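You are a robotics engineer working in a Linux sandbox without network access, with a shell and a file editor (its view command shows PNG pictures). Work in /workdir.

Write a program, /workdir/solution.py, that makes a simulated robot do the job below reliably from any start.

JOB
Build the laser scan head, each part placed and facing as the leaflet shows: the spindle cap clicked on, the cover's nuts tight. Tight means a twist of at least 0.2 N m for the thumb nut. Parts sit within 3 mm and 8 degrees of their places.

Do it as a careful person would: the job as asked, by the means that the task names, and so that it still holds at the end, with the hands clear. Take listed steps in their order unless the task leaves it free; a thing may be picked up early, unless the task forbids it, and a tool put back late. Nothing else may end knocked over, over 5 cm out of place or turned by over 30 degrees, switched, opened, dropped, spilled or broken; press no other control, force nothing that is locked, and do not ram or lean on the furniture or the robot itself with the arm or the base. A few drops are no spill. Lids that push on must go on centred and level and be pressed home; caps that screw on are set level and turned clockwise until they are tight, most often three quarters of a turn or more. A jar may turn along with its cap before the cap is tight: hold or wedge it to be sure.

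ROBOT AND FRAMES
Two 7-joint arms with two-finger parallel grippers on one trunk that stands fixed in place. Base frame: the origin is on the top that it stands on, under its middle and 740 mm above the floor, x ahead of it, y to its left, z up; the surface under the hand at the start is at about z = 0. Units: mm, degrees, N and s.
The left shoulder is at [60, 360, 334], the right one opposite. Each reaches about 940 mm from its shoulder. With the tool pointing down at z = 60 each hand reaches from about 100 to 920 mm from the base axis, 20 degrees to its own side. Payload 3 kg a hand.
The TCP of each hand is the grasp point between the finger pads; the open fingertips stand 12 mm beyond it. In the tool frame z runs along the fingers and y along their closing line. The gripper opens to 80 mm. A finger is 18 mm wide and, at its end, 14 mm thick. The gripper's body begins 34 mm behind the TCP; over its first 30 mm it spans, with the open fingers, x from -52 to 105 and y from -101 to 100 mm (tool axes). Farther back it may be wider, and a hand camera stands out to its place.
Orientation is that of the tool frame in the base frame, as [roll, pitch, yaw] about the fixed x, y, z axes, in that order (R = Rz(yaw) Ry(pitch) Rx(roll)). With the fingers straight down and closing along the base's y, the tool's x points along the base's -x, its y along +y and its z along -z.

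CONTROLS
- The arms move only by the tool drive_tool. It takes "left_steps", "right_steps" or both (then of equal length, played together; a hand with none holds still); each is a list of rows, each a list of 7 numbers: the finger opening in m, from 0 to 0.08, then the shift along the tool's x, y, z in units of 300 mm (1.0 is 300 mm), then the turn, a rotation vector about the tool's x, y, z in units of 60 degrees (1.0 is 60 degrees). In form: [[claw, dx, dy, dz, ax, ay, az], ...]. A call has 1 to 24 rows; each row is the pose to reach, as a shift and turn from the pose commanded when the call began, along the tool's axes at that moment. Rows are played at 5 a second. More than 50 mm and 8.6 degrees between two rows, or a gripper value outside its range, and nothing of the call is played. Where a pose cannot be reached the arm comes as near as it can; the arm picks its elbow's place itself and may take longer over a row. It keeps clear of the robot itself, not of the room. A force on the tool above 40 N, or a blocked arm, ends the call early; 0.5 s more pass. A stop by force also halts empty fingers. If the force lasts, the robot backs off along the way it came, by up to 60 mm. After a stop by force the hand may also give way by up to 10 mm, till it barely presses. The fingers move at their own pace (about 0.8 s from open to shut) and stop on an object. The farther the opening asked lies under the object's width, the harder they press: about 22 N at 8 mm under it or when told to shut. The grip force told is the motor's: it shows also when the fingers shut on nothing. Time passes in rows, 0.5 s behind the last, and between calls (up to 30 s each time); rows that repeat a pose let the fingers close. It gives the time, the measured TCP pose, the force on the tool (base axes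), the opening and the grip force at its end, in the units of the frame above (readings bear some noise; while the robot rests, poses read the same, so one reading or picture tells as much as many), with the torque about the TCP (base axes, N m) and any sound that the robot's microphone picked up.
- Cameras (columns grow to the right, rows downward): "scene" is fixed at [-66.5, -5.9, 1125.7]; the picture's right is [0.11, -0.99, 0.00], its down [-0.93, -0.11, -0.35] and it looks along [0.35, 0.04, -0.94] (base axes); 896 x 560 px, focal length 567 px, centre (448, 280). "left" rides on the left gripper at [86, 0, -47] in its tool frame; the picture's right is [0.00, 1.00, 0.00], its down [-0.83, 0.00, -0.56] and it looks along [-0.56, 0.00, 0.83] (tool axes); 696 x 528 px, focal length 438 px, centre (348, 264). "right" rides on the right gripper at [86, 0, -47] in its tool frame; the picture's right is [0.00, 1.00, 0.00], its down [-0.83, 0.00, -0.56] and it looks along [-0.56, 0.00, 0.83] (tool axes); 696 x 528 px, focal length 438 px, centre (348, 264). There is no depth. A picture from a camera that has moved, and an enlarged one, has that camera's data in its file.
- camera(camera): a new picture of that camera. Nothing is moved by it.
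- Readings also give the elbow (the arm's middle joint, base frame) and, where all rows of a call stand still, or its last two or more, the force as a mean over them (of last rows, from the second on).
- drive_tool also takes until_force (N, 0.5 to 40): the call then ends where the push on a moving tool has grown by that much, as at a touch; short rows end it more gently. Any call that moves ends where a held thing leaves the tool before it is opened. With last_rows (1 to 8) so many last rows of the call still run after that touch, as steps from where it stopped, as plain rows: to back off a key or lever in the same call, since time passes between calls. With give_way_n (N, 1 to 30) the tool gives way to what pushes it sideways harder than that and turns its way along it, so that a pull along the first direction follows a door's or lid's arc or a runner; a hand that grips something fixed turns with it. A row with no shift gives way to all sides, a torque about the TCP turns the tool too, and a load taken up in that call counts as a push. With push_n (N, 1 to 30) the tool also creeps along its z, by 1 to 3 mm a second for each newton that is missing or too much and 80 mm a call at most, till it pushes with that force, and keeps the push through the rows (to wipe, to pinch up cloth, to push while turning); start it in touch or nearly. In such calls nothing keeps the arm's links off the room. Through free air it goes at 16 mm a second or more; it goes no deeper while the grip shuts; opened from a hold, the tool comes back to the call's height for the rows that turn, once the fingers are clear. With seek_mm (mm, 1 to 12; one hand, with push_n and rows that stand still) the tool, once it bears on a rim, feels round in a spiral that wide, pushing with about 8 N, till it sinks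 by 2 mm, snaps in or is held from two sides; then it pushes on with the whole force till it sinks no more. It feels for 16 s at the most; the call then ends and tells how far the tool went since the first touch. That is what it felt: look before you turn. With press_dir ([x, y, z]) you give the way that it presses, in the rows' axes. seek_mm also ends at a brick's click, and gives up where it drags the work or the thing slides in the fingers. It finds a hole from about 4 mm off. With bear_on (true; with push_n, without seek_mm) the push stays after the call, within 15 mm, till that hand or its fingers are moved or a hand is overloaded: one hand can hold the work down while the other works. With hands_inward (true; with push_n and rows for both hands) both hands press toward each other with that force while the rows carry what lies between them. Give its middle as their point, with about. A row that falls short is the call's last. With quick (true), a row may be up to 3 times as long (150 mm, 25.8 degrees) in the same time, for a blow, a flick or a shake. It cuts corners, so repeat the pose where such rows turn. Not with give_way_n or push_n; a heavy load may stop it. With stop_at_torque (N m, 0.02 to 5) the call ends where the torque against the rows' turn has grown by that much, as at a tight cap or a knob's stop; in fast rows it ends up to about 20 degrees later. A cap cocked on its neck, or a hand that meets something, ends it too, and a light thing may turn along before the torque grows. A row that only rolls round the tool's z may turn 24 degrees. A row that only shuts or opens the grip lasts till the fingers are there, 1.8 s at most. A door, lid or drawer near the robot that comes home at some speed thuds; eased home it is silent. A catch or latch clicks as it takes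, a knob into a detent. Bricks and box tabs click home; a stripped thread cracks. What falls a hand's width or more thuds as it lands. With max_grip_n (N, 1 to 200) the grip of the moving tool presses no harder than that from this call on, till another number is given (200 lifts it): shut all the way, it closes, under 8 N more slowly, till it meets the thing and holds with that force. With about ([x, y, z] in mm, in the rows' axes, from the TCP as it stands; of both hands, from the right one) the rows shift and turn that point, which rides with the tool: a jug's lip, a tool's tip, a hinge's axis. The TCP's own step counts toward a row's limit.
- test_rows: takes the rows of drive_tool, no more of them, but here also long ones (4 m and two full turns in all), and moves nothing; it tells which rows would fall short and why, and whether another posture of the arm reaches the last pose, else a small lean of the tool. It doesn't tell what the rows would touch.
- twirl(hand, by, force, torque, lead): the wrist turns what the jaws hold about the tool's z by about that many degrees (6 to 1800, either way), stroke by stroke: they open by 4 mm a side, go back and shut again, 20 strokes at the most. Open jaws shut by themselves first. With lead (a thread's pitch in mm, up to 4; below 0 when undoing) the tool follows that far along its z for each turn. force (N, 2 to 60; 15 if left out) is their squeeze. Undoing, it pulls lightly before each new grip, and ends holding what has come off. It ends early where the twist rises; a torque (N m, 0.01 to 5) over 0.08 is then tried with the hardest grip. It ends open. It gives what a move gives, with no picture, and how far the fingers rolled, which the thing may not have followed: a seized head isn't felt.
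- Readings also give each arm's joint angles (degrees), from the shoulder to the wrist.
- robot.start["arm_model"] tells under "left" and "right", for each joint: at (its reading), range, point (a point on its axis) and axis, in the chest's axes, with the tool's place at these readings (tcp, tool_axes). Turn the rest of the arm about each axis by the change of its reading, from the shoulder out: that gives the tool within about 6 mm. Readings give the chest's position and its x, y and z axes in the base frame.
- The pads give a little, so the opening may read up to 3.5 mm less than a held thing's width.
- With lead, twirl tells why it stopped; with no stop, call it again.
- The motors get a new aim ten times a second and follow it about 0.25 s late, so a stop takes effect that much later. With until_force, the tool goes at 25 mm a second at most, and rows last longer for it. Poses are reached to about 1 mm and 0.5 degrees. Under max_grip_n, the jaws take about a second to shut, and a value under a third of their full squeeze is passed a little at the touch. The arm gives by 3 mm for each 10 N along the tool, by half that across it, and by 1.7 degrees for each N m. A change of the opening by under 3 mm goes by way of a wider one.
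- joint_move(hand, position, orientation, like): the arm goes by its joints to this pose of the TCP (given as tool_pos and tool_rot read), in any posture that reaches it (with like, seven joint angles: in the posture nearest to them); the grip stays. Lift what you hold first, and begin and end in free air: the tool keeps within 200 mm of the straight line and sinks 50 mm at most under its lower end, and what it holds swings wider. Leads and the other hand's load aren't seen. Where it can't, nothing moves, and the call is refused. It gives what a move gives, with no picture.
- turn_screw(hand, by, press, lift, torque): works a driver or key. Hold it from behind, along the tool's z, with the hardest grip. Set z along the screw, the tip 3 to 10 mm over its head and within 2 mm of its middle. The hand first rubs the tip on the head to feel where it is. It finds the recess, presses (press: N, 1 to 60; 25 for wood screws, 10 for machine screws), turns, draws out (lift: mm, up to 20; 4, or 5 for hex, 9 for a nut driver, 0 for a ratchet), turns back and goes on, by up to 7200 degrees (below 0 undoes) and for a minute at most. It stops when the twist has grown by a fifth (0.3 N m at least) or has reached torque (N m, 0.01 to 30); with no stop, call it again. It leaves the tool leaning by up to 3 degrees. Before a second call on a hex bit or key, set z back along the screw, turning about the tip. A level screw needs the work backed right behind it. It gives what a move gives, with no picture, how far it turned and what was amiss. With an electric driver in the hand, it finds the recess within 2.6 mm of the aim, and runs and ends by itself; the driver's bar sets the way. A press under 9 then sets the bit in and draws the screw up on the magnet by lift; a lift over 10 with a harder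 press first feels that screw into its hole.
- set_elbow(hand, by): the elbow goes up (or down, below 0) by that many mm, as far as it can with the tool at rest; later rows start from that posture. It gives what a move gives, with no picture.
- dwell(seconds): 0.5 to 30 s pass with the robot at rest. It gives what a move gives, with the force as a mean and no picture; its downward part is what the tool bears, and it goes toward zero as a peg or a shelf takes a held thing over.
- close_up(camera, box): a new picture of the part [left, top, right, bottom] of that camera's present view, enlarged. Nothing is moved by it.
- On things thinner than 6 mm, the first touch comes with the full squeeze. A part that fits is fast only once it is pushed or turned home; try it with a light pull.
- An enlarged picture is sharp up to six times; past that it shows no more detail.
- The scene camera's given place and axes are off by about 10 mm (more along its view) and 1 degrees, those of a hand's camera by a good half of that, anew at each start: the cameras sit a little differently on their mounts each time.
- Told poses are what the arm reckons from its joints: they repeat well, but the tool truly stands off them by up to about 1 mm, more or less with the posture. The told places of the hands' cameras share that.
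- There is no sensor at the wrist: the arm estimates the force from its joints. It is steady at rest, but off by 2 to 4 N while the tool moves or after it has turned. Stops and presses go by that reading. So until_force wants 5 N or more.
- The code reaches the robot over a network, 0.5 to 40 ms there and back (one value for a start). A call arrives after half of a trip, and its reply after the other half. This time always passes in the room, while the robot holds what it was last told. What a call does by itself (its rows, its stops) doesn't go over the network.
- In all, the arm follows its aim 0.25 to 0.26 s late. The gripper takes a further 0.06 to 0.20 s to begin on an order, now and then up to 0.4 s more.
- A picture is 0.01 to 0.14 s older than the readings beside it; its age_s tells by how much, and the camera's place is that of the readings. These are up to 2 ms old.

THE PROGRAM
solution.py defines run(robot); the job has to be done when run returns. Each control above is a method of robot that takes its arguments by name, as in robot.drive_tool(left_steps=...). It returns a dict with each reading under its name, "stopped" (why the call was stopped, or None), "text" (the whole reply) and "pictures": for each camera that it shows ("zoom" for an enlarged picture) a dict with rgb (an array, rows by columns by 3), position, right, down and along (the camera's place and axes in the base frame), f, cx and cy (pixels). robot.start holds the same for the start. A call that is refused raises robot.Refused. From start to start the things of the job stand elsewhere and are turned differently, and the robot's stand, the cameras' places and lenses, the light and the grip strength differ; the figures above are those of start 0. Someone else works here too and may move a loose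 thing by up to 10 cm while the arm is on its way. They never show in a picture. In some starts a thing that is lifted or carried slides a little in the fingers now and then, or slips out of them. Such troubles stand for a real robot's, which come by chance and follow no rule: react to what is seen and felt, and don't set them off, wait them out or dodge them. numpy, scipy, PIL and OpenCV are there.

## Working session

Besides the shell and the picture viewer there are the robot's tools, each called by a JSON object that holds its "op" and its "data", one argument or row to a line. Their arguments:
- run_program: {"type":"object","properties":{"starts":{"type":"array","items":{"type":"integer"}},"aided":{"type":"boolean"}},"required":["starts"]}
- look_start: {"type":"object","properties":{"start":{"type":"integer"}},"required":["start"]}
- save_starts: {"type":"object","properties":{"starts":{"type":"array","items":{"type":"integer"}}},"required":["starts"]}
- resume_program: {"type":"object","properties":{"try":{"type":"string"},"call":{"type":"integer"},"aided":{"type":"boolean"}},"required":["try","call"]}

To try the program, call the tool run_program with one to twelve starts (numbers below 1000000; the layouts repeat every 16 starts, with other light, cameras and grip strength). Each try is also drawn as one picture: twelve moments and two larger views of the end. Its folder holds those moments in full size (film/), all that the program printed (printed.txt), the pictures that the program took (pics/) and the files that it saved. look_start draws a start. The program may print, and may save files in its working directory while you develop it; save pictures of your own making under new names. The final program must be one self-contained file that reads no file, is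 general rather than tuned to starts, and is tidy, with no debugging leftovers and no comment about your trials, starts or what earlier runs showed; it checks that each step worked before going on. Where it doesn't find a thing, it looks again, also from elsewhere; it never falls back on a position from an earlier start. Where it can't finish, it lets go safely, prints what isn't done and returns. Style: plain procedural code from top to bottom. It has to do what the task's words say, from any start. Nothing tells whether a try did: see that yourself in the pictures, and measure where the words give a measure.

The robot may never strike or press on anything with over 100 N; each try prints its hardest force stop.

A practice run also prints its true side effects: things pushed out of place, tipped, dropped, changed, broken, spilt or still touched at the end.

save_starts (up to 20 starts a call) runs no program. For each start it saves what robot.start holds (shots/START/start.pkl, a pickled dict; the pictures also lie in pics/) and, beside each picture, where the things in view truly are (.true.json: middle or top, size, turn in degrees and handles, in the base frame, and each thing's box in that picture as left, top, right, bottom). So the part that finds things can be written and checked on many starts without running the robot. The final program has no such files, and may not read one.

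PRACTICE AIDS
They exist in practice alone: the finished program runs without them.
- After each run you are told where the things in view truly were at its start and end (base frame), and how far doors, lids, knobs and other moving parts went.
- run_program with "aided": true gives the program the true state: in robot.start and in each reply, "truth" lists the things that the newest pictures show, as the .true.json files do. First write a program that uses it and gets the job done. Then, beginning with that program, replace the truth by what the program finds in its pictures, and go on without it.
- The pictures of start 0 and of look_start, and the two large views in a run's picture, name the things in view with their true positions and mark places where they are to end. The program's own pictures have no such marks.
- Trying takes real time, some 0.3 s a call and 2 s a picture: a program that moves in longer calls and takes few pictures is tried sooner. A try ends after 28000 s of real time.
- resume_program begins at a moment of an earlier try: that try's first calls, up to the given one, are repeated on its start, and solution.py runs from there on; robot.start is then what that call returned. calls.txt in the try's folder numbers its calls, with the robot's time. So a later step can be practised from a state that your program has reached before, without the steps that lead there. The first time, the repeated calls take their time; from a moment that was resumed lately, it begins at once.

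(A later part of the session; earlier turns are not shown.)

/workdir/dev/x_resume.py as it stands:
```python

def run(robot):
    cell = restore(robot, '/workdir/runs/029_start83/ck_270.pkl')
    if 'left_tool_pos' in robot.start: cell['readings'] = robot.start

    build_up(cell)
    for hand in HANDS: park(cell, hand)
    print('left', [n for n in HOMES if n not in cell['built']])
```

View /workdir/runs/036_start131/film.png

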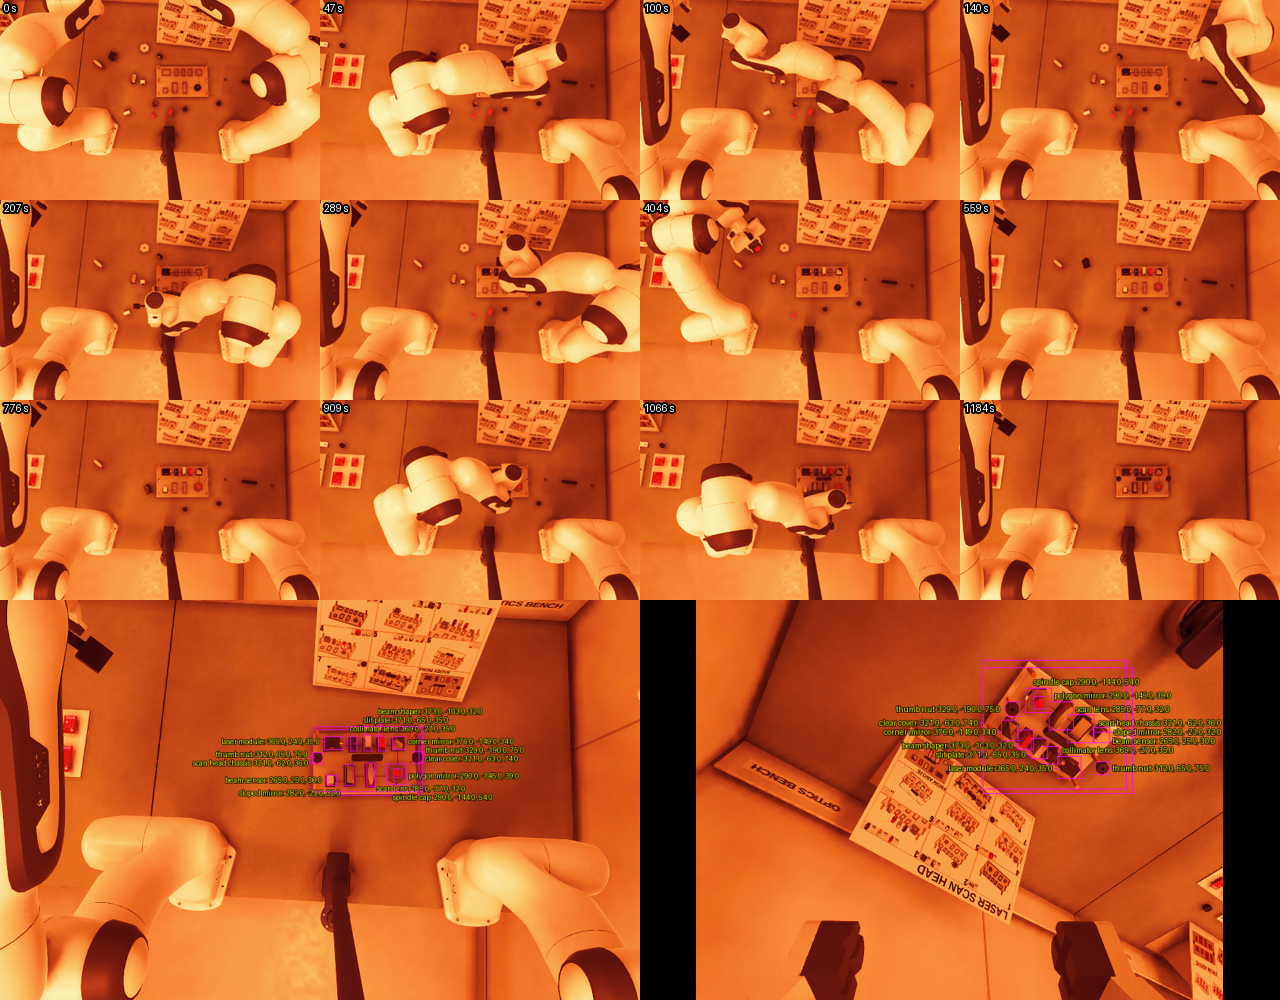

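```bash
cd /workdir; cat runs/036_start131/printed.txt; awk '{printf "%s:%s:%s ", $1,$2,substr($4,1,2)} NR%16==0{print ""}' runs/036_start131/calls.txt | cut -c1-260; ls runs/036_start131/pics | wc -l; ls runs/036_start131/pics | head -5
```

```text
The scan head is built.
1:1.5:dr 2:2.6:dr 3:4.6:jo 4:6.9:jo 5:6.9:cl 6:6.9:cl 7:7.0:cl 8:7.0:cl 9:12.4:jo 10:12.4:cl 11:12.4:cl 12:12.4:cl 13:12.4:cl 14:14.9:jo 15:17.0:jo 16:17.1:cl 
17:17.1:cl 18:17.1:cl 19:17.1:cl 20:19.4:jo 21:19.4:cl 22:19.4:cl 23:19.4:cl 24:19.4:cl 25:24.6:jo 26:24.6:cl 27:24.6:cl 28:24.6:cl 29:24.6:cl 30:27.0:jo 31:27.0:cl 32:27.0:cl 
33:27.1:cl 34:27.1:cl 35:39.0:jo 36:39.0:ca 37:42.5:jo 38:42.5:ca 39:46.6:jo 40:46.6:ca 41:50.2:jo 42:50.2:ca 43:52.9:jo 44:52.9:ca 45:55.9:jo 46:57.6:jo 47:59.6:jo 48:61.3:jo 
49:61.3:ca 50:64.0:jo 51:64.0:ca 52:68.0:jo 53:68.0:ca 54:71.8:jo 55:71.9:ca 56:75.0:jo 57:75.0:ca 58:94.0:dr 59:96.9:jo 60:99.7:jo 61:99.8:te 62:99.8:ca 63:102.0:dr 64:102.0:ca 
65:104.7:dr 66:105.9:dr 67:107.2:dr 68:108.5:dr 69:111.6:jo 70:111.6:te 71:111.6:ca 72:115.2:dr 73:115.2:ca 74:116.1:dr 75:118.0:dr 76:119.0:dr 77:120.3:dr 78:120.3:ca 79:125.0:dr 80:128.2:jo 
81:128.2:te 82:128.2:ca 83:130.4:dr 84:130.4:ca 85:133.0:dr 86:133.9:dr 87:135.2:dr 88:136.6:dr 89:138.1:dr 90:140.4:jo 91:140.4:cl 92:140.4:cl 93:140.4:cl 94:140.4:cl 95:145.3:jo 96:145.3:cl 
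97:145.4:cl 98:145.4:cl 99:145.4:cl 100:147.8:jo 101:149.8:jo 102:149.8:cl 103:149.8:cl 104:149.8:cl 105:149.9:cl 106:151.9:jo 107:151.9:cl 108:151.9:cl 109:151.9:cl 110:151.9:cl 111:157.2:jo 112:157.2:cl 
113:157.3:cl 114:157.3:cl 115:157.3:cl 116:159.6:jo 117:159.6:cl 118:159.6:cl 119:159.6:cl 120:159.6:cl 121:175.9:jo 122:178.0:jo 123:179.3:jo 124:180.7:jo 125:180.7:cl 126:180.7:cl 127:180.7:cl 128:180.7:cl 
129:182.2:jo 130:183.6:jo 131:185.5:jo 132:187.5:jo 133:187.5:cl 134:187.5:cl 135:187.6:cl 136:187.6:cl 137:189.9:jo 138:189.9:cl 139:189.9:cl 140:189.9:cl 141:190.0:cl 142:191.9:jo 143:191.9:cl 144:192.0:cl 
145:192.0:cl 146:192.0:cl 147:195.9:dr 148:199.8:jo 149:199.8:te 150:199.8:ca 151:202.0:dr 152:202.0:ca 153:204.6:dr 154:205.7:dr 155:207.1:dr 156:208.4:dr 157:212.2:jo 158:212.2:te 159:212.3:ca 160:215.8:dr 
161:215.8:ca 162:217.0:dr 163:218.9:dr 164:220.0:dr 165:221.3:dr 166:221.4:ca 167:222.7:dr 168:226.7:jo 169:226.7:te 170:226.7:ca 171:228.9:dr 172:228.9:ca 173:231.6:dr 174:233.0:dr 175:234.3:dr 176:235.6:dr 
177:239.3:jo 178:239.3:te 179:239.3:ca 180:242.8:dr 181:242.8:ca 182:244.1:dr 183:246.0:dr 184:247.7:dr 185:249.0:dr 186:249.0:ca 187:252.0:dr 188:253.6:jo 189:253.6:te 190:253.6:ca 191:255.8:dr 192:255.8:ca 
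193:258.3:dr 194:259.4:dr 195:260.8:dr 196:262.1:dr 197:264.4:jo 198:264.4:te 199:264.5:ca 200:268.0:dr 201:270.0:dr 202:270.9:dr 203:272.2:dr 204:273.3:dr 205:276.2:jo 206:276.2:te 207:276.2:ca 208:278.4:dr 
209:278.4:ca 210:281.0:dr 211:282.8:dr 212:284.1:dr 213:285.4:dr 214:288.9:jo 215:288.9:te 216:288.9:ca 217:292.5:dr 218:292.5:ca 219:293.5:dr 220:295.4:dr 221:296.7:dr 222:298.0:dr 223:298.1:ca 224:301.3:dr 
225:303.0:jo 226:303.0:te 227:303.0:ca 228:305.2:dr 229:305.2:ca 230:307.7:dr 231:308.6:dr 232:310.0:dr 233:311.3:dr 234:314.5:jo 235:314.5:te 236:314.5:ca 237:318.3:dr 238:320.2:dr 239:321.7:dr 240:323.9:jo 
241:325.9:jo 242:325.9:cl 243:326.0:cl 244:326.0:cl 245:326.0:cl 246:331.2:jo 247:331.2:cl 248:331.2:cl 249:331.3:cl 250:331.3:cl 251:333.8:jo 252:337.5:jo 253:337.5:cl 254:337.6:cl 255:337.6:cl 256:337.6:cl 
257:339.9:jo 258:339.9:cl 259:339.9:cl 260:339.9:cl 261:339.9:cl 262:344.4:jo 263:344.4:cl 264:344.5:cl 265:344.5:cl 266:344.5:cl 267:346.6:jo 268:346.6:cl 269:346.6:cl 270:346.6:cl 271:346.6:cl 272:362.2:jo 
273:362.2:cl 274:362.2:cl 275:362.2:cl 276:362.2:cl 277:364.2:jo 278:364.2:cl 279:364.3:cl 280:364.3:cl 281:364.3:cl 282:369.2:jo 283:369.2:cl 284:369.3:cl 285:369.3:cl 286:369.3:cl 287:371.4:jo 288:371.4:cl 
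289:371.4:cl 290:371.4:cl 291:371.4:cl 292:374.8:dr 293:382.1:jo 294:382.1:te 295:382.2:ca 296:384.3:dr 297:384.3:ca 298:386.9:dr 299:388.3:dr 300:389.6:dr 301:390.9:dr 302:396.5:jo 303:396.5:te 304:396.5:ca 
305:399.9:dr 306:402.2:dr 307:403.6:dr 308:404.9:dr 309:406.8:dr 310:411.9:jo 311:411.9:cl 312:411.9:cl 313:411.9:cl 314:411.9:cl 315:414.4:jo 316:414.4:cl 317:414.4:cl 318:414.4:cl 319:414.5:cl 320:418.7:jo 
321:418.7:cl 322:418.7:cl 323:418.7:cl 324:418.8:cl 325:420.7:jo 326:420.7:cl 327:420.8:cl 328:420.8:cl 329:420.8:cl 330:423.3:dr 331:425.3:jo 332:425.3:te 333:425.3:ca 334:427.5:dr 335:427.5:ca 336:430.1:dr 
337:431.5:dr 338:432.8:dr 339:434.1:dr 340:436.8:jo 341:436.8:te 342:436.8:ca 343:440.4:dr 344:440.4:ca 345:441.3:dr 346:443.2:dr 347:444.1:dr 348:445.4:dr 349:445.5:ca 350:447.0:dr 351:448.9:jo 352:448.9:te 
353:448.9:ca 354:451.1:dr 355:451.1:ca 356:453.7:dr 357:455.1:dr 358:456.4:dr 359:457.7:dr 360:459.9:jo 361:459.9:te 362:459.9:ca 363:463.1:dr 364:463.1:ca 365:464.3:dr 366:467.8:dr 367:469.2:dr 368:470.6:dr 
369:470.6:ca 370:476.0:jo 371:477.9:jo 372:479.0:dr 373:480.9:jo 374:482.7:jo 375:482.8:te 376:482.8:ca 377:484.9:dr 378:485.0:ca 379:487.4:dr 380:488.5:dr 381:489.9:dr 382:491.2:dr 383:493.3:jo 384:493.3:te 
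385:493.3:ca 386:496.9:dr 387:496.9:ca 388:498.1:dr 389:499.8:dr 390:500.7:dr 391:501.5:dr 392:502.6:dr 393:503.9:dr 394:504.9:dr 395:505.6:dr 396:506.9:dr 397:506.9:ca 398:508.4:dr 399:510.7:jo 400:510.7:te 
401:510.7:ca 402:512.9:dr 403:512.9:ca 404:515.4:dr 405:516.5:dr 406:517.9:dr 407:519.2:dr 408:522.0:jo 409:522.0:te 410:522.0:ca 411:525.8:dr 412:525.8:ca 413:526.9:dr 414:528.8:dr 415:530.2:dr 416:531.5:dr 
417:531.5:ca 418:532.7:dr 419:535.9:jo 420:535.9:te 421:535.9:ca 422:538.2:dr 423:538.2:ca 424:540.8:dr 425:542.2:dr 426:543.5:dr 427:544.8:dr 428:546.0:jo 429:547.5:dr 430:549.3:jo 431:550.9:jo 432:550.9:cl 
433:550.9:cl 434:550.9:cl 435:551.0:cl 436:556.1:jo 437:556.1:cl 438:556.1:cl 439:556.1:cl 440:556.1:cl 441:558.6:jo 442:559.7:dr 443:561.9:jo 444:561.9:cl 445:561.9:cl 446:561.9:cl 447:561.9:cl 448:564.0:jo 
449:564.0:cl 450:564.1:cl 451:564.1:cl 452:564.1:cl 453:569.2:jo 454:569.2:cl 455:569.2:cl 456:569.2:cl 457:569.2:cl 458:571.6:jo 459:571.6:cl 460:571.6:cl 461:571.6:cl 462:571.6:cl 463:587.0:jo 464:588.6:jo 
465:591.0:jo 466:593.3:jo 467:593.3:cl 468:593.4:cl 469:593.4:cl 470:593.4:cl 471:595.3:jo 472:597.1:jo 473:597.1:cl 474:597.2:cl 475:597.2:cl 476:597.2:cl 477:600.3:jo 478:600.3:cl 479:600.3:cl 480:600.4:cl 
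481:600.4:cl 482:603.3:jo 483:603.3:cl 484:603.3:cl 485:603.3:cl 486:603.3:cl 487:614.5:jo 488:616.2:jo 489:617.3:dr 490:619.0:jo 491:620.6:jo 492:620.6:te 493:620.6:ca 494:622.8:dr 495:622.8:ca 496:625.3:dr 
497:626.9:dr 498:628.2:dr 499:629.5:dr 500:633.1:jo 501:636.2:jo 502:636.2:te 503:636.2:ca 504:639.9:dr 505:642.0:dr 506:643.4:dr 507:644.7:dr 508:647.7:jo 509:649.5:jo 510:654.0:jo 511:657.6:jo 512:657.6:cl 
513:657.6:cl 514:657.6:cl 515:657.7:cl 516:660.2:jo 517:660.2:cl 518:660.2:cl 519:660.3:cl 520:660.3:cl 521:663.4:jo 522:663.4:cl 523:663.4:cl 524:663.4:cl 525:663.5:cl 526:666.4:jo 527:666.4:cl 528:666.4:cl 
529:666.5:cl 530:666.5:cl 531:671.2:dr 532:672.6:jo 533:672.6:te 534:672.6:ca 535:674.9:dr 536:674.9:ca 537:677.4:dr 538:679.2:dr 539:680.5:dr 540:681.9:dr 541:683.6:jo 542:685.4:jo 543:686.3:jo 544:686.3:te 
545:686.3:ca 546:689.6:dr 547:691.5:dr 548:692.7:dr 549:694.0:dr 550:695.5:dr 551:701.8:jo 552:701.8:cl 553:701.8:cl 554:701.8:cl 555:701.9:cl 556:704.4:jo 557:704.4:cl 558:704.5:cl 559:704.5:cl 560:704.5:cl 
561:707.6:jo 562:707.6:cl 563:707.7:cl 564:707.7:cl 565:707.8:cl 566:710.7:jo 567:710.7:cl 568:710.7:cl 569:710.8:cl 570:710.8:cl 571:714.2:dr 572:719.5:jo 573:719.5:te 574:719.5:ca 575:721.8:dr 576:721.8:ca 
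577:724.5:dr 578:725.9:dr 579:727.2:dr 580:728.7:dr 581:731.4:jo 582:732.8:dr 583:735.0:jo 584:735.0:cl 585:735.1:cl 586:735.1:cl 587:735.1:cl 588:740.0:jo 589:740.0:cl 590:740.1:cl 591:740.1:cl 592:740.1:cl 
593:742.5:jo 594:744.2:dr 595:746.5:jo 596:746.5:cl 597:746.5:cl 598:746.5:cl 599:746.5:cl 600:748.7:jo 601:748.7:cl 602:748.7:cl 603:748.7:cl 604:748.8:cl 605:754.1:jo 606:754.1:cl 607:754.1:cl 608:754.1:cl 
609:754.2:cl 610:756.4:jo 611:756.4:cl 612:756.5:cl 613:756.5:cl 614:756.5:cl 615:775.7:jo 616:777.6:jo 617:779.5:jo 618:779.5:cl 619:779.5:cl 620:779.5:cl 621:779.5:cl 622:782.0:jo 623:782.0:cl 624:782.0:cl 
625:782.0:cl 626:782.0:cl 627:785.4:jo 628:785.4:cl 629:785.4:cl 630:785.4:cl 631:785.5:cl 632:788.5:jo 633:788.6:cl 634:788.6:cl 635:788.6:cl 636:788.6:cl 637:795.5:dr 638:803.0:jo 639:803.0:te 640:803.0:ca 
641:805.2:dr 642:805.2:ca 643:807.8:dr 644:809.4:dr 645:810.7:dr 646:812.0:dr 647:818.2:jo 648:818.2:te 649:818.2:ca 650:821.5:dr 651:824.0:dr 652:824.9:dr 653:826.2:dr 654:827.7:dr 655:833.1:jo 656:833.1:cl 
657:833.1:cl 658:833.2:cl 659:833.2:cl 660:835.7:jo 661:835.7:cl 662:835.7:cl 663:835.7:cl 664:835.8:cl 665:839.0:jo 666:839.0:cl 667:839.1:cl 668:839.1:cl 669:839.1:cl 670:842.0:jo 671:842.1:cl 672:842.1:cl 
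673:842.1:cl 674:842.1:cl 675:851.9:dr 676:858.4:jo 677:858.4:te 678:858.4:ca 679:860.6:dr 680:860.6:ca 681:863.3:dr 682:864.7:dr 683:866.0:dr 684:867.3:dr 685:870.9:jo 686:870.9:te 687:870.9:ca 688:874.9:dr 
689:874.9:ca 690:875.8:dr 691:877.7:dr 692:879.1:dr 693:881.1:dr 694:881.1:ca 695:883.4:jo 696:885.2:jo 697:886.1:dr 698:888.1:jo 699:890.0:jo 700:890.0:te 701:890.0:ca 702:892.2:dr 703:892.2:ca 704:894.8:dr 
705:896.2:dr 706:897.6:dr 707:898.9:dr 708:901.5:jo 709:901.5:te 710:901.5:ca 711:905.5:dr 712:905.5:ca 713:906.9:dr 714:908.8:dr 715:910.2:dr 716:911.7:dr 717:911.7:ca 718:914.0:dr 719:916.8:jo 720:916.8:te 
721:916.9:ca 722:919.6:dr 723:919.6:ca 724:922.7:dr 725:923.8:dr 726:925.1:dr 727:926.5:dr 728:929.7:jo 729:929.7:te 730:932.0:dr 731:932.0:ca 732:933.7:dr 733:933.7:ca 734:934.7:dr 735:936.8:dr 736:938.6:dr 
737:939.9:dr 738:939.9:ca 739:942.4:dr 740:943.6:jo 741:945.5:jo 742:945.5:te 743:947.9:dr 744:947.9:te 745:947.9:ca 746:950.0:dr 747:950.0:ca 748:952.6:dr 749:953.7:dr 750:955.0:dr 751:956.5:dr 752:958.6:jo 
753:958.6:te 754:958.6:ca 755:962.5:dr 756:962.6:ca 757:963.8:dr 758:965.0:dr 759:965.1:te 760:965.1:te 761:967.4:dr 762:968.3:dr 763:968.3:te 764:968.3:te 765:970.4:dr 766:971.1:dr 767:973.6:dr 768:976.0:dr 
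769:978.3:dr 770:980.6:dr 771:983.1:dr 772:985.7:dr 773:988.0:dr 774:990.5:dr 775:993.0:dr 776:995.5:dr 777:998.0:dr 778:1000.3:dr 779:1002.6:dr 780:1004.9:dr 781:1007.5:dr 782:1009.8:dr 783:1012.3:dr 784:1014.6:dr 
785:1016.9:dr 786:1019.4:dr 787:1021.7:dr 788:1024.2:dr 789:1030.7:dr 790:1033.8:dr 791:1039.6:dr 792:1042.9:dr 793:1043.6:dr 794:1048.7:dr 795:1051.0:dr 796:1052.3:dr 797:1053.5:dr 798:1054.8:dr 799:1055.9:dr 800:1057.5:dr 
801:1058.4:dr 802:1059.7:dr 803:1059.7:ca 804:1062.5:dr 805:1065.5:jo 806:1065.5:te 807:1065.5:ca 808:1067.7:dr 809:1067.7:ca 810:1070.2:dr 811:1071.4:dr 812:1072.7:dr 813:1074.0:dr 814:1076.5:jo 815:1076.5:te 816:1076.5:ca 
817:1080.4:dr 818:1080.4:ca 819:1081.7:dr 820:1082.9:dr 821:1082.9:te 822:1083.0:te 823:1086.3:dr 824:1087.6:dr 825:1087.6:te 826:1087.6:te 827:1089.9:dr 828:1090.7:dr 829:1094.0:dr 830:1097.1:dr 831:1099.6:dr 832:1101.9:dr 
833:1104.4:dr 834:1106.7:dr 835:1109.0:dr 836:1111.5:dr 837:1114.3:dr 838:1116.6:dr 839:1119.6:dr 840:1123.2:dr 841:1125.5:dr 842:1127.8:dr 843:1130.2:dr 844:1132.5:dr 845:1134.8:dr 846:1137.1:dr 847:1139.4:dr 848:1141.8:dr 
849:1144.3:dr 850:1146.9:dr 851:1152.0:dr 852:1154.5:dr 853:1159.7:dr 854:1162.4:dr 855:1167.4:dr 856:1169.3:dr 857:1170.0:dr 858:1171.6:dr 859:1172.7:dr 860:1174.4:dr 861:1175.5:dr 862:1177.4:dr 863:1178.3:dr 864:1179.7:dr 
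865:1179.7:ca 866:1181.8:jo 867:1183.7:jo 
700
000_left.json
000_left.png
000_right.json
000_right.png
000_scene.json
```

```bash
cd /workdir && ls runs/036_start131/film; python - <<'E'
from PIL import Image
import glob
fs=sorted(glob.glob('runs/036_start131/film/*'))
print([ (f.split('/')[-1], Image.open(f).size) for f in fs])
E
grep -n "^def run" -A75 solution.py
```

```text
00_0s.png
01_47s.png
02_100s.png
03_140s.png
04_207s.png
05_289s.png
06_404s.png
07_559s.png
08_776s.png
09_909s.png
10_1066s.png
11_1184s.png
[('00_0s.png', (640, 400)), ('01_47s.png', (640, 400)), ('02_100s.png', (640, 400)), ('03_140s.png', (640, 400)), ('04_207s.png', (640, 400)), ('05_289s.png', (640, 400)), ('06_404s.png', (640, 400)), ('07_559s.png', (640, 400)), ('08_776s.png', (640, 400)), ('09_909s.png', (640, 400)), ('10_1066s.png', (640, 400)), ('11_1184s.png', (640, 400))]
709:def run_leg(cell, hand, joints, aim):
710-    """Moves the arm by its joints, or along a line where that is refused and the leg is short. Returns the reply or None."""
711-    angles = Rotation.from_matrix(aim[:3, :3]).as_euler("xyz", degrees=True)
712-    try:
713-        return call(cell, "joint_move", hand=hand, position=aim[:3, 3].tolist(), orientation=angles.tolist(), like=joints.tolist())
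714-    except cell["robot"].Refused:
715-        distance, angle = gap(tool_pose(cell, hand), aim)
716-        short = distance < 190 and angle < 10 and np.abs(joints - joints_now(cell, hand)).max() < 45
717-        return glide(cell, hand, aim) if short and can_glide(cell, hand, aim) else None
718-
719-
720-def travel(cell, hand, goal, target=None):
721-    """Takes the arm to a posture, with the tool exactly at target if given. Tells whether it got there without a stop."""
722-    arm, barred = cell["arms"][hand], []
723-    for _ in range(6):
724-        way = next((way for way in free_ways(cell, hand, goal) if not any(
725-            np.abs(a - from_).max() < 8 and np.abs(b - to).max() < 8 for a, b in zip(way, way[1:]) for from_, to in barred)), None)
726-        if way is None:
727-            return False
728-        for a, b, leg in [(a, b, leg) for a, b in zip(way, way[1:]) for leg in short_legs(arm, a, b)]:
729-            reply = run_leg(cell, hand, leg, target if target is not None and leg is goal else tool_poses(arm, leg)[0])
730-            if reply is None:
731-                barred += [(a, b), (joints_now(cell, hand), b)]
732-                break
733-            if reply["stopped"]:
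734-                return False
735-        else:
736-            return True
737-    return False
738-
739-
740-def choose_posture(cell, hand, scene, targets, margin):
741-    """The best posture at the first target from which the tool can go on through the others: (cost, joints)."""
742-    arm = cell["arms"][hand]
743-    first = joints = postures(arm, targets[0])
744-    if not len(first):
745-        return np.inf, None
746-    costs, clearance = strain(arm, joints), arm_clearance(cell, hand, scene, joints)
747-    for target in targets[1:]:
748-        moved, reached = solve_joints(arm, target, joints)
749-        costs = np.maximum(costs, strain(arm, moved)) + np.where(reached, (np.abs(moved - joints)[:, :6].max(1) / 40) ** 2, np.inf)
750-        clearance, joints = np.minimum(clearance, arm_clearance(cell, hand, scene, moved)), moved
751-    costs = costs + np.where(clearance > margin, (np.maximum(0, 35 - clearance) / 15) ** 2, np.inf)
752-    costs = costs + np.abs(first - joints_now(cell, hand)).max(1) / 600
753-    return costs.min(), first[costs.argmin()]
754-
755-
756-def free_posture(cell, hand, target):
757-    """The best posture with the tool at a pose in free air: (cost, joints)."""
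758-    scene = surroundings(cell)
759-    return choose_posture(cell, hand, scene, [target], 15) if hand_clearance(cell, scene, target, 80) > 20 else (np.inf, None)
760-
761-
762-def go_to(cell, hand, target):
763-    cost, posture = free_posture(cell, hand, target)
764-    return np.isfinite(cost) and travel(cell, hand, posture, target)
765-
766-
767-def park(cell, hand):
768-    if np.abs(joints_now(cell, hand) - PARKED)[:4].max() > 12:
769-        travel(cell, hand, np.r_[PARKED[:6], np.clip(joints_now(cell, hand)[6], -120, 60)])
770-
771-
772-def rows_to(cell, hand, target, stride):
773-    move = inverse(tool_pose(cell, hand)) @ target
774-    along, about = move[:3, 3], turn_vector(move)
775-    count = min(24, int(max(np.linalg.norm(along) / stride, np.linalg.norm(about) / 7)) + 1)
776-    return [[cell["opening"][hand] / 1000, *(along * k / count / 300).tolist(), *(about * k / count / 60).tolist()]
777-            for k in range(1, count + 1)]
778-
779-
780-def glide(cell, hand, target, stride=25, **options):
781-    """Moves the tool along a straight line, by stride mm a row."""
782-    return call(cell, "drive_tool", **{hand + "_steps": rows_to(cell, hand, target, stride)}, **options)
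783-
784-
--
2015:def run(robot):
2016-    cell = set_up(robot)
2017-    try:
2018-        raise_hands(cell)
2019-        if get_bearings(cell):
2020-            build_up(cell)
2021-    except robot.Refused as refusal:
2022-        print("The robot refused a move:", refusal)
2023-    for hand in HANDS:
2024-        if holds(cell, hand):
2025-            lay_down(cell, hand)
2026-        park(cell, hand)
2027-    left = [name for name in HOMES if name not in cell["built"]]
2028-    print("Not done: " + ", ".join(left) if left else "The scan head is built.")
```

```bash
cd /workdir && python - <<'E'
from PIL import Image
import glob
fs=sorted(glob.glob('runs/036_start131/film/*'))
W=Image.new('RGB',(1500,1000))
for i,k in enumerate([0,3,6,7,8,9]):
    im=Image.open(fs[k]).crop((170,60,470,290)).resize((500,383),Image.LANCZOS)
    W.paste(im,((i%3)*500,(i//3)*383))
W.crop((0,0,1500,766)).save('/tmp/f131.png')
E
sed -n 1,140p solution.py
```

```text
"""Builds the laser scan head with two arms, guided by the hand cameras.

Lengths are in mm and angles in degrees. A pose is a 4x4 matrix; where nothing else is said, it is
given in the robot's base frame.
"""
import cv2
import numpy as np
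from scipy import fft, ndimage
from scipy.optimize import least_squares
from scipy.spatial import ConvexHull, cKDTree
from scipy.spatial.transform import Rotation

HANDS = ("left", "right")


# ---------------------------------------------------------------- poses

def pose(position=(0, 0, 0), rotation=None):
    matrix = np.eye(4)
    matrix[:3, 3] = position
    if rotation is not None:
        matrix[:3, :3] = rotation
    return matrix


def shift(x=0.0, y=0.0, z=0.0):
    return pose((x, y, z))


def turn(x=0.0, y=0.0, z=0.0):
    """The pose that turns about this rotation vector."""
    return pose(rotation=cv2.Rodrigues(np.radians([float(x), float(y), float(z)]))[0])


def nudge(numbers):
    """The pose of a shift (three numbers) and a turn (three more)."""
    return shift(*numbers[:3]) @ turn(*numbers[3:])


def inverse(matrix):
    return pose(-matrix[:3, :3].T @ matrix[:3, 3], matrix[:3, :3].T)


def apply(matrix, points):
    return np.asarray(points) @ matrix[:3, :3].T + matrix[:3, 3]


def turn_vector(matrix):
    return Rotation.from_matrix(matrix[:3, :3]).as_rotvec(degrees=True)


def gap(a, b):
    """How far two poses lie apart: (mm, degrees)."""
    return np.linalg.norm(a[:3, 3] - b[:3, 3]), np.linalg.norm(turn_vector(inverse(a) @ b))


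def bearing(vector):
    return np.degrees(np.arctan2(vector[1], vector[0]))


def yaw_of(matrix):
    return bearing(matrix[:3, 0])


def tilt_of(matrix):
    return np.degrees(np.arccos(np.clip(matrix[2, 2], -1, 1)))


def turned_toward(matrix, wanted):
    """The pose turned about the upright through the origin till it is most like the wanted one."""
    between = wanted[:3, :3] @ matrix[:3, :3].T
    return turn(z=np.degrees(np.arctan2(between[1, 0] - between[0, 1], between[0, 0] + between[1, 1]))) @ matrix


def downward(position, yaw, lean=0.0):
    """A tool pose with the fingers down and its x toward yaw; a lean above 0 raises the camera's side."""
    return shift(*position) @ turn(z=yaw) @ turn(x=180) @ turn(y=lean)


def unit(vectors):
    vectors = np.asarray(vectors, float)
    return vectors / np.maximum(np.linalg.norm(vectors, axis=-1, keepdims=True), 1e-12)

# ---------------------------------------------------------------- shapes

BLACK, WHITE, RED, BRASS, GREY, MIRROR, SMOOTH_BLACK = range(7)
BALL_POINTS = 1.08 * unit([(a, b, c) for a in (-1, 0, 1) for b in (-1, 0, 1) for c in (-1, 0, 1) if a or b or c])


def box(x, y, z):
    return np.array([(a, b, c) for a in x for b in y for c in z], float)


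def bevelled_box(x, y, z, bevel):
    return np.vstack([box(*(np.add(span, (cut, -cut)) for span, cut in zip((x, y, z), cuts))) for cuts in bevel * (1 - np.eye(3))])


def ring(radius, count=24, start=0.0):
    angles = np.radians(start + np.arange(count) * 360 / count)
    return radius * np.c_[np.cos(angles), np.sin(angles)]


def prism(outline, levels, axis=2):
    """Corners of an outline that is drawn out along an axis; the outline lies in the two other axes."""
    return np.vstack([np.insert(np.array(outline, float), axis, level, 1) for level in levels])


def build(solids, spacing=2.0):
    """A model of a thing from convex solids (corners, colour): planes, points on edges, points on faces."""
    planes, starts, edges, skin = [], [], [], []
    for corners, colour in solids:
        hull = ConvexHull(corners)
        starts.append(sum(map(len, planes)))
        planes.append(np.unique(hull.equations.round(5) + 0.0, axis=0))
        for face, (simplex, neighbours) in enumerate(zip(hull.simplices, hull.neighbors)):
            normal = hull.equations[face, :3]
            a, b, c = corners[simplex]
            count = np.linalg.norm(np.cross(b - a, c - a)) / 2 / (1.6 * spacing) ** 2
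            for k in range(int(count + (face * 0.618) % 1)):
                u, v = (0.5 + (k + face) * 0.7549) % 1, (0.5 + (k + face) * 0.5698) % 1
                u, v = (1 - u, 1 - v) if u + v > 1 else (u, v)
                skin.append((*(a + u * (b - a) + v * (c - a)), *normal, colour))
            for k, neighbour in enumerate(neighbours):
                beside = hull.equations[neighbour, :3]
                a, b = corners[np.delete(simplex, k)]
                length = np.linalg.norm(b - a)
                if neighbour > face and normal @ beside < 0.9999 and length > 0.6:
                    count = max(1, round(length / spacing))
                    for share in (np.arange(count) + 0.5) / count:
                        edges.append((*(a + share * (b - a)), *(b - a) / length, *normal, *beside, length / count, colour))
    edges, skin = np.array(edges), np.array(skin)
    corners = np.vstack([c for c, _ in solids])
    return {"planes": np.vstack(planes), "starts": np.array(starts), "corners": corners, "solids": [c for c, _ in solids],
            "points": edges[:, :3], "tangents": edges[:, 3:6], "faces": edges[:, 6:12].reshape(-1, 2, 3),
            "lengths": edges[:, 12], "colours": edges[:, 13].astype(int),
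            "skin": skin[:, :3], "skin normals": skin[:, 3:6], "skin colours": skin[:, 6].astype(int),
            "patch": (1.6 * spacing) ** 2, "middle": (corners.min(0) + corners.max(0)) / 2,
            "radius": np.linalg.norm(np.ptp(corners, axis=0)) / 2}
```

View /tmp/f131.png

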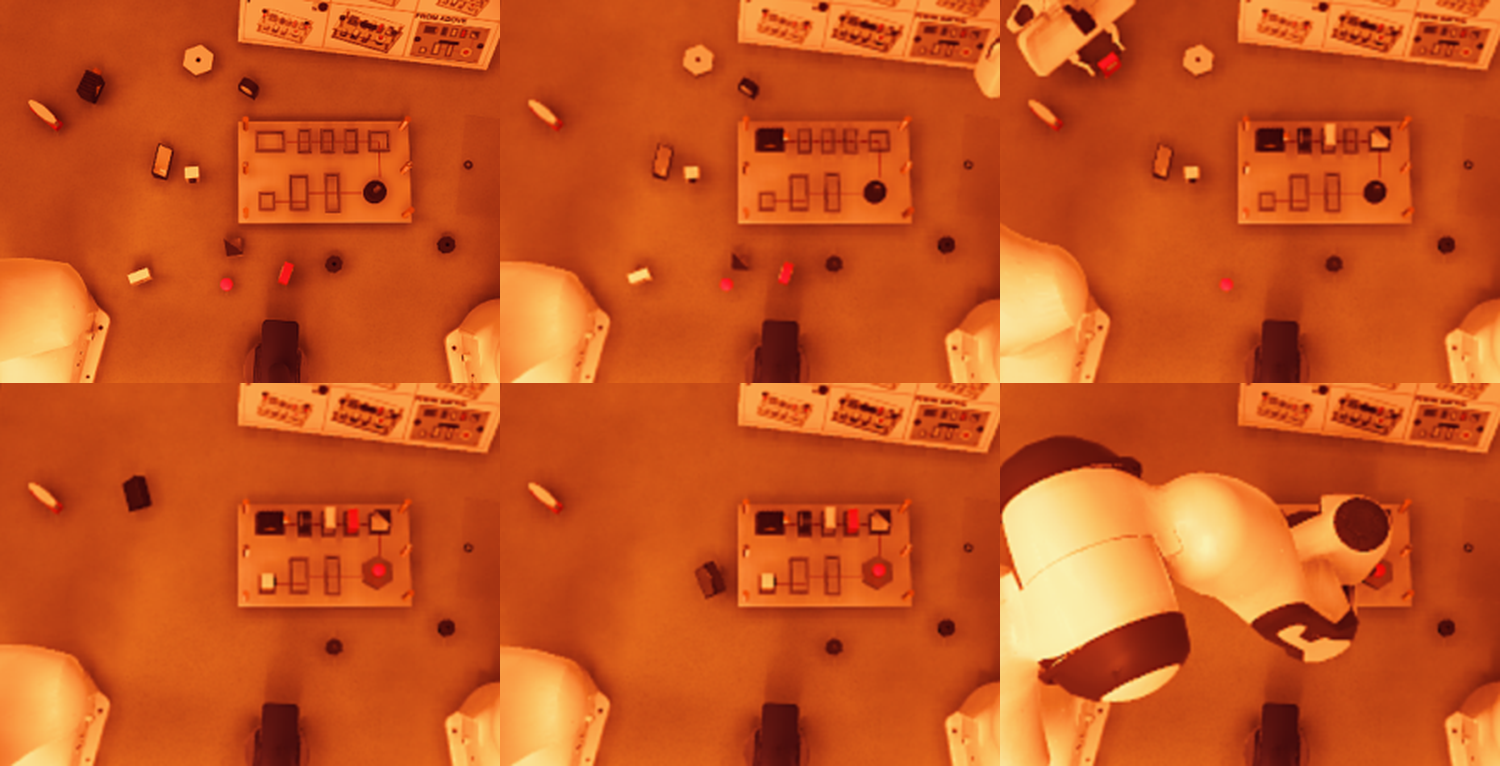

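```bash
cd /workdir && grep -n "STEPS\|^HOMES" solution.py; grep -n "^STEPS" -B3 -A6 solution.py; grep -n "^def build_up" -A60 solution.py; ls *.png dev/*.png /tmp/leaf* 2>/dev/null | head -20
```

```text
249:HOMES = {kind: shift(*POCKETS[kind][:2], PLATE_TOP)
251:HOMES |= {"polygon mirror": shift(*SPINDLE, HUB_TOP), "spindle cap": shift(*SPINDLE, HUB_TOP + POLYGON_HEIGHT)}
252:HOMES |= {kind: shift(*POCKETS[kind][:2], PLATE_TOP) for kind in ("beam sensor", "sloped mirror", "scan lens")}
253:HOMES |= {"clear cover": shift(z=POST_TOP), "thumb nut 1": shift(STUD_X, 0, POST_TOP + COVER_THICKNESS),
2006:def build_up(cell):
2007-    """Installs the parts in the leaflet's order, up to the first that fails."""
2008-    for name in [name for name in HOMES if name not in cell["built"]]:
2009-        if not install(cell, name):
2010-            return
2011-        cell["built"].append(name)
2012-        set_chassis(cell, cell["things"]["chassis"])
2013-
2014-
2015-def run(robot):
2016-    cell = set_up(robot)
2017-    try:
2018-        raise_hands(cell)
2019-        if get_bearings(cell):
2020-            build_up(cell)
2021-    except robot.Refused as refusal:
2022-        print("The robot refused a move:", refusal)
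2023-    for hand in HANDS:
2024-        if holds(cell, hand):
2025-            lay_down(cell, hand)
2026-        park(cell, hand)
2027-    left = [name for name in HOMES if name not in cell["built"]]
2028-    print("Not done: " + ", ".join(left) if left else "The scan head is built.")
v.png
```

```bash
cd /workdir; sed -n 240,256p solution.py; python - <<'E'
from PIL import Image
import glob
# pick a picture that shows the leaflet
im=Image.open('runs/036_start131/pics/'+sorted(f.split('/')[-1] for f in glob.glob('runs/036_start131/pics/*.png'))[0]); print(im.size)
E
ls runs | head -12; ls runs/003*/pics | head -30
```

```text
# Points all over each thing, to keep clear of. The cover's plate hardly shows in pictures, so its model lacks it.
BODIES = {kind: np.vstack([model["points"], model["skin"]]) for kind, model in MODELS.items()}
BODIES["clear cover"] = np.vstack([BODIES["clear cover"],
                                   box(np.linspace(-140, 140, 41), np.linspace(-85, 85, 25), (0, COVER_THICKNESS))])
HULLS = {kind: body[ConvexHull(body).vertices] for kind, body in BODIES.items()}

# Where each part belongs on the chassis, in the leaflet's order.
HOMES = {kind: shift(*POCKETS[kind][:2], PLATE_TOP)
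         for kind in ("laser module", "corner mirror", "collimator lens", "slit plate", "beam shaper")}
HOMES |= {"polygon mirror": shift(*SPINDLE, HUB_TOP), "spindle cap": shift(*SPINDLE, HUB_TOP + POLYGON_HEIGHT)}
HOMES |= {kind: shift(*POCKETS[kind][:2], PLATE_TOP) for kind in ("beam sensor", "sloped mirror", "scan lens")}
HOMES |= {"clear cover": shift(z=POST_TOP), "thumb nut 1": shift(STUD_X, 0, POST_TOP + COVER_THICKNESS),
          "thumb nut 2": shift(-STUD_X, 0, POST_TOP + COVER_THICKNESS)}

# The parts that must be made fast, and how far above its place each sits until then.
(696, 528)
002_start1
003_start2
004_start4
005_start8
006_start7
007_start1
008_start8
009_start0
009_start1
009_start11
009_start12
009_start13
000_left.json
000_left.png
000_right.json
000_right.png
000_scene.json
000_scene.png
002_scene.json
002_scene.png
003_zoom.json
003_zoom.png
004_zoom.json
004_zoom.png
005_zoom.json
005_zoom.png
006_zoom.json
006_zoom.png
007_zoom.json
007_zoom.png
008_zoom.json
008_zoom.png
009_zoom.json
009_zoom.png
010_zoom.json
010_zoom.png
011_zoom.json
011_zoom.png
```

```bash
cd /workdir && cat build.sh dev/resume.sh dev/x_pull.py; grep -n "def set_up" -A28 solution.py; grep -n "def screw\|def tighten\|def stroke\|def nut_" solution.py; tail -3 runs/036_start132/calls.txt
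```

```text
#!/bin/bash
# ./build.sh [dev|final] [extra file]
cd /workdir
if [ "$1" = final ]; then cat src/*.py | grep -v '# DEV$' > solution.py; else cat src/*.py dev/notes.py $2 dev/wrap.py > solution.py; fi
python -c "import ast;ast.parse(open('solution.py').read())" && wc -l solution.py
#!/bin/bash
# dev/resume.sh RUN CK [python statements run before build_up]
cat > /workdir/dev/x_resume.py <<EOT

def run(robot):
    cell = restore(robot, '/workdir/runs/$1/ck_$2.pkl')
    if 'left_tool_pos' in robot.start: cell['readings'] = robot.start
$3
    build_up(cell)
    for hand in HANDS: park(cell, hand)
    print('left', [n for n in HOMES if n not in cell['built']])
EOT
/workdir/build.sh dev dev/x_resume.py

def run(robot):
    cell = restore(robot, '/workdir/runs/032_start110/ck_237.pkl')
    cell['readings'] = robot.start
    hand = 'left'
    def truth():
        r = robot.camera(camera=hand)
        print('   ', [(t['name'], t['centre'], t['foot_top_z'], t['tilt']) for t in r.get('truth') or [] if 'cap' in t['name'] or 'polygon' in t['name']])
    truth()
    set_fingers(cell, hand, 31)
    tool = tool_pose(cell, hand)
    tool[:3, 3] = (182.8, -133.3, 62.5)
    glide(cell, hand, shift(z=25) @ tool)
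    glide(cell, hand, tool, 5, until_force=10)
    set_fingers(cell, hand, 0)
    truth()
    for k in range(9):
        r = glide(cell, hand, shift(z=1.5 * (k + 1)) @ tool, 1)
        heard = r.get('heard')
        r = call(cell, 'dwell', seconds=0.6)
        print(k, r[hand + '_tool_pos'], r[hand + '_wrist_force'], r[hand + '_grip_width'], heard, r.get('heard'))
        truth()
1986:def set_up(robot):
1987-    """All that the program knows. Until the room has been seen, it is taken to be as tight as it could be."""
1988-    start = robot.start
1989-    cell = {"robot": robot, "readings": start, "things": {}, "built": [], "loose": set(FASTENERS), "rounds": 0,
1990-            "arms": {hand: read_arm(start, hand) for hand in HANDS}, "held": dict.fromkeys(HANDS), "widths": {},
1991-            "opening": dict.fromkeys(HANDS, 80.0), "mounts": {hand: np.eye(4) for hand in HANDS},
1992-            "offsets": {hand: camera_offset(start, hand) for hand in HANDS},
1993-            "picture size": {hand: start["pictures"][hand]["rgb"].shape[:2] for hand in HANDS},
1994-            "walls": [np.array([0, 1, 0, 490.0]), np.array([-1, 0, 0, 750.0])], "refused": []}
1995-    cell["stand"] = build([(corners, GREY) for corners in stand_solids(cell)], 4.0)
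1996-    collars = build([(prism(ring(101) + arm["shoulder"][:2], (32, 150)), GREY) for arm in cell["arms"].values()], 4.0)
1997-    cell["keep off"] = np.vstack([model[points] for model in (cell["stand"], collars) for points in ("points", "skin")])
1998-    return cell
1999-
2000-
2001-def raise_hands(cell):
2002-    for hand in HANDS:
2003-        glide(cell, hand, shift(z=400 - tool_pose(cell, hand)[2, 3]) @ tool_pose(cell, hand), 40)
2004-
2005-
2006-def build_up(cell):
2007-    """Installs the parts in the leaflet's order, up to the first that fails."""
2008-    for name in [name for name in HOMES if name not in cell["built"]]:
2009-        if not install(cell, name):
2010-            return
2011-        cell["built"].append(name)
2012-        set_chassis(cell, cell["things"]["chassis"])
2013-
2014-
1824:def stroke(cell, hand, opening, angle, stride, **options):
1838:def tighten(cell, hand, name, yaw, free):
472 703.8 s camera
473 705.9 s joint_move
474 707.7 s joint_move
```

```bash
cd /workdir && awk '/^# -+ .*(nut|fasten|cap|screw)/{p=1} p{print NR": "$0}' solution.py | sed -n 1,260p
```

```text
(no output)
```

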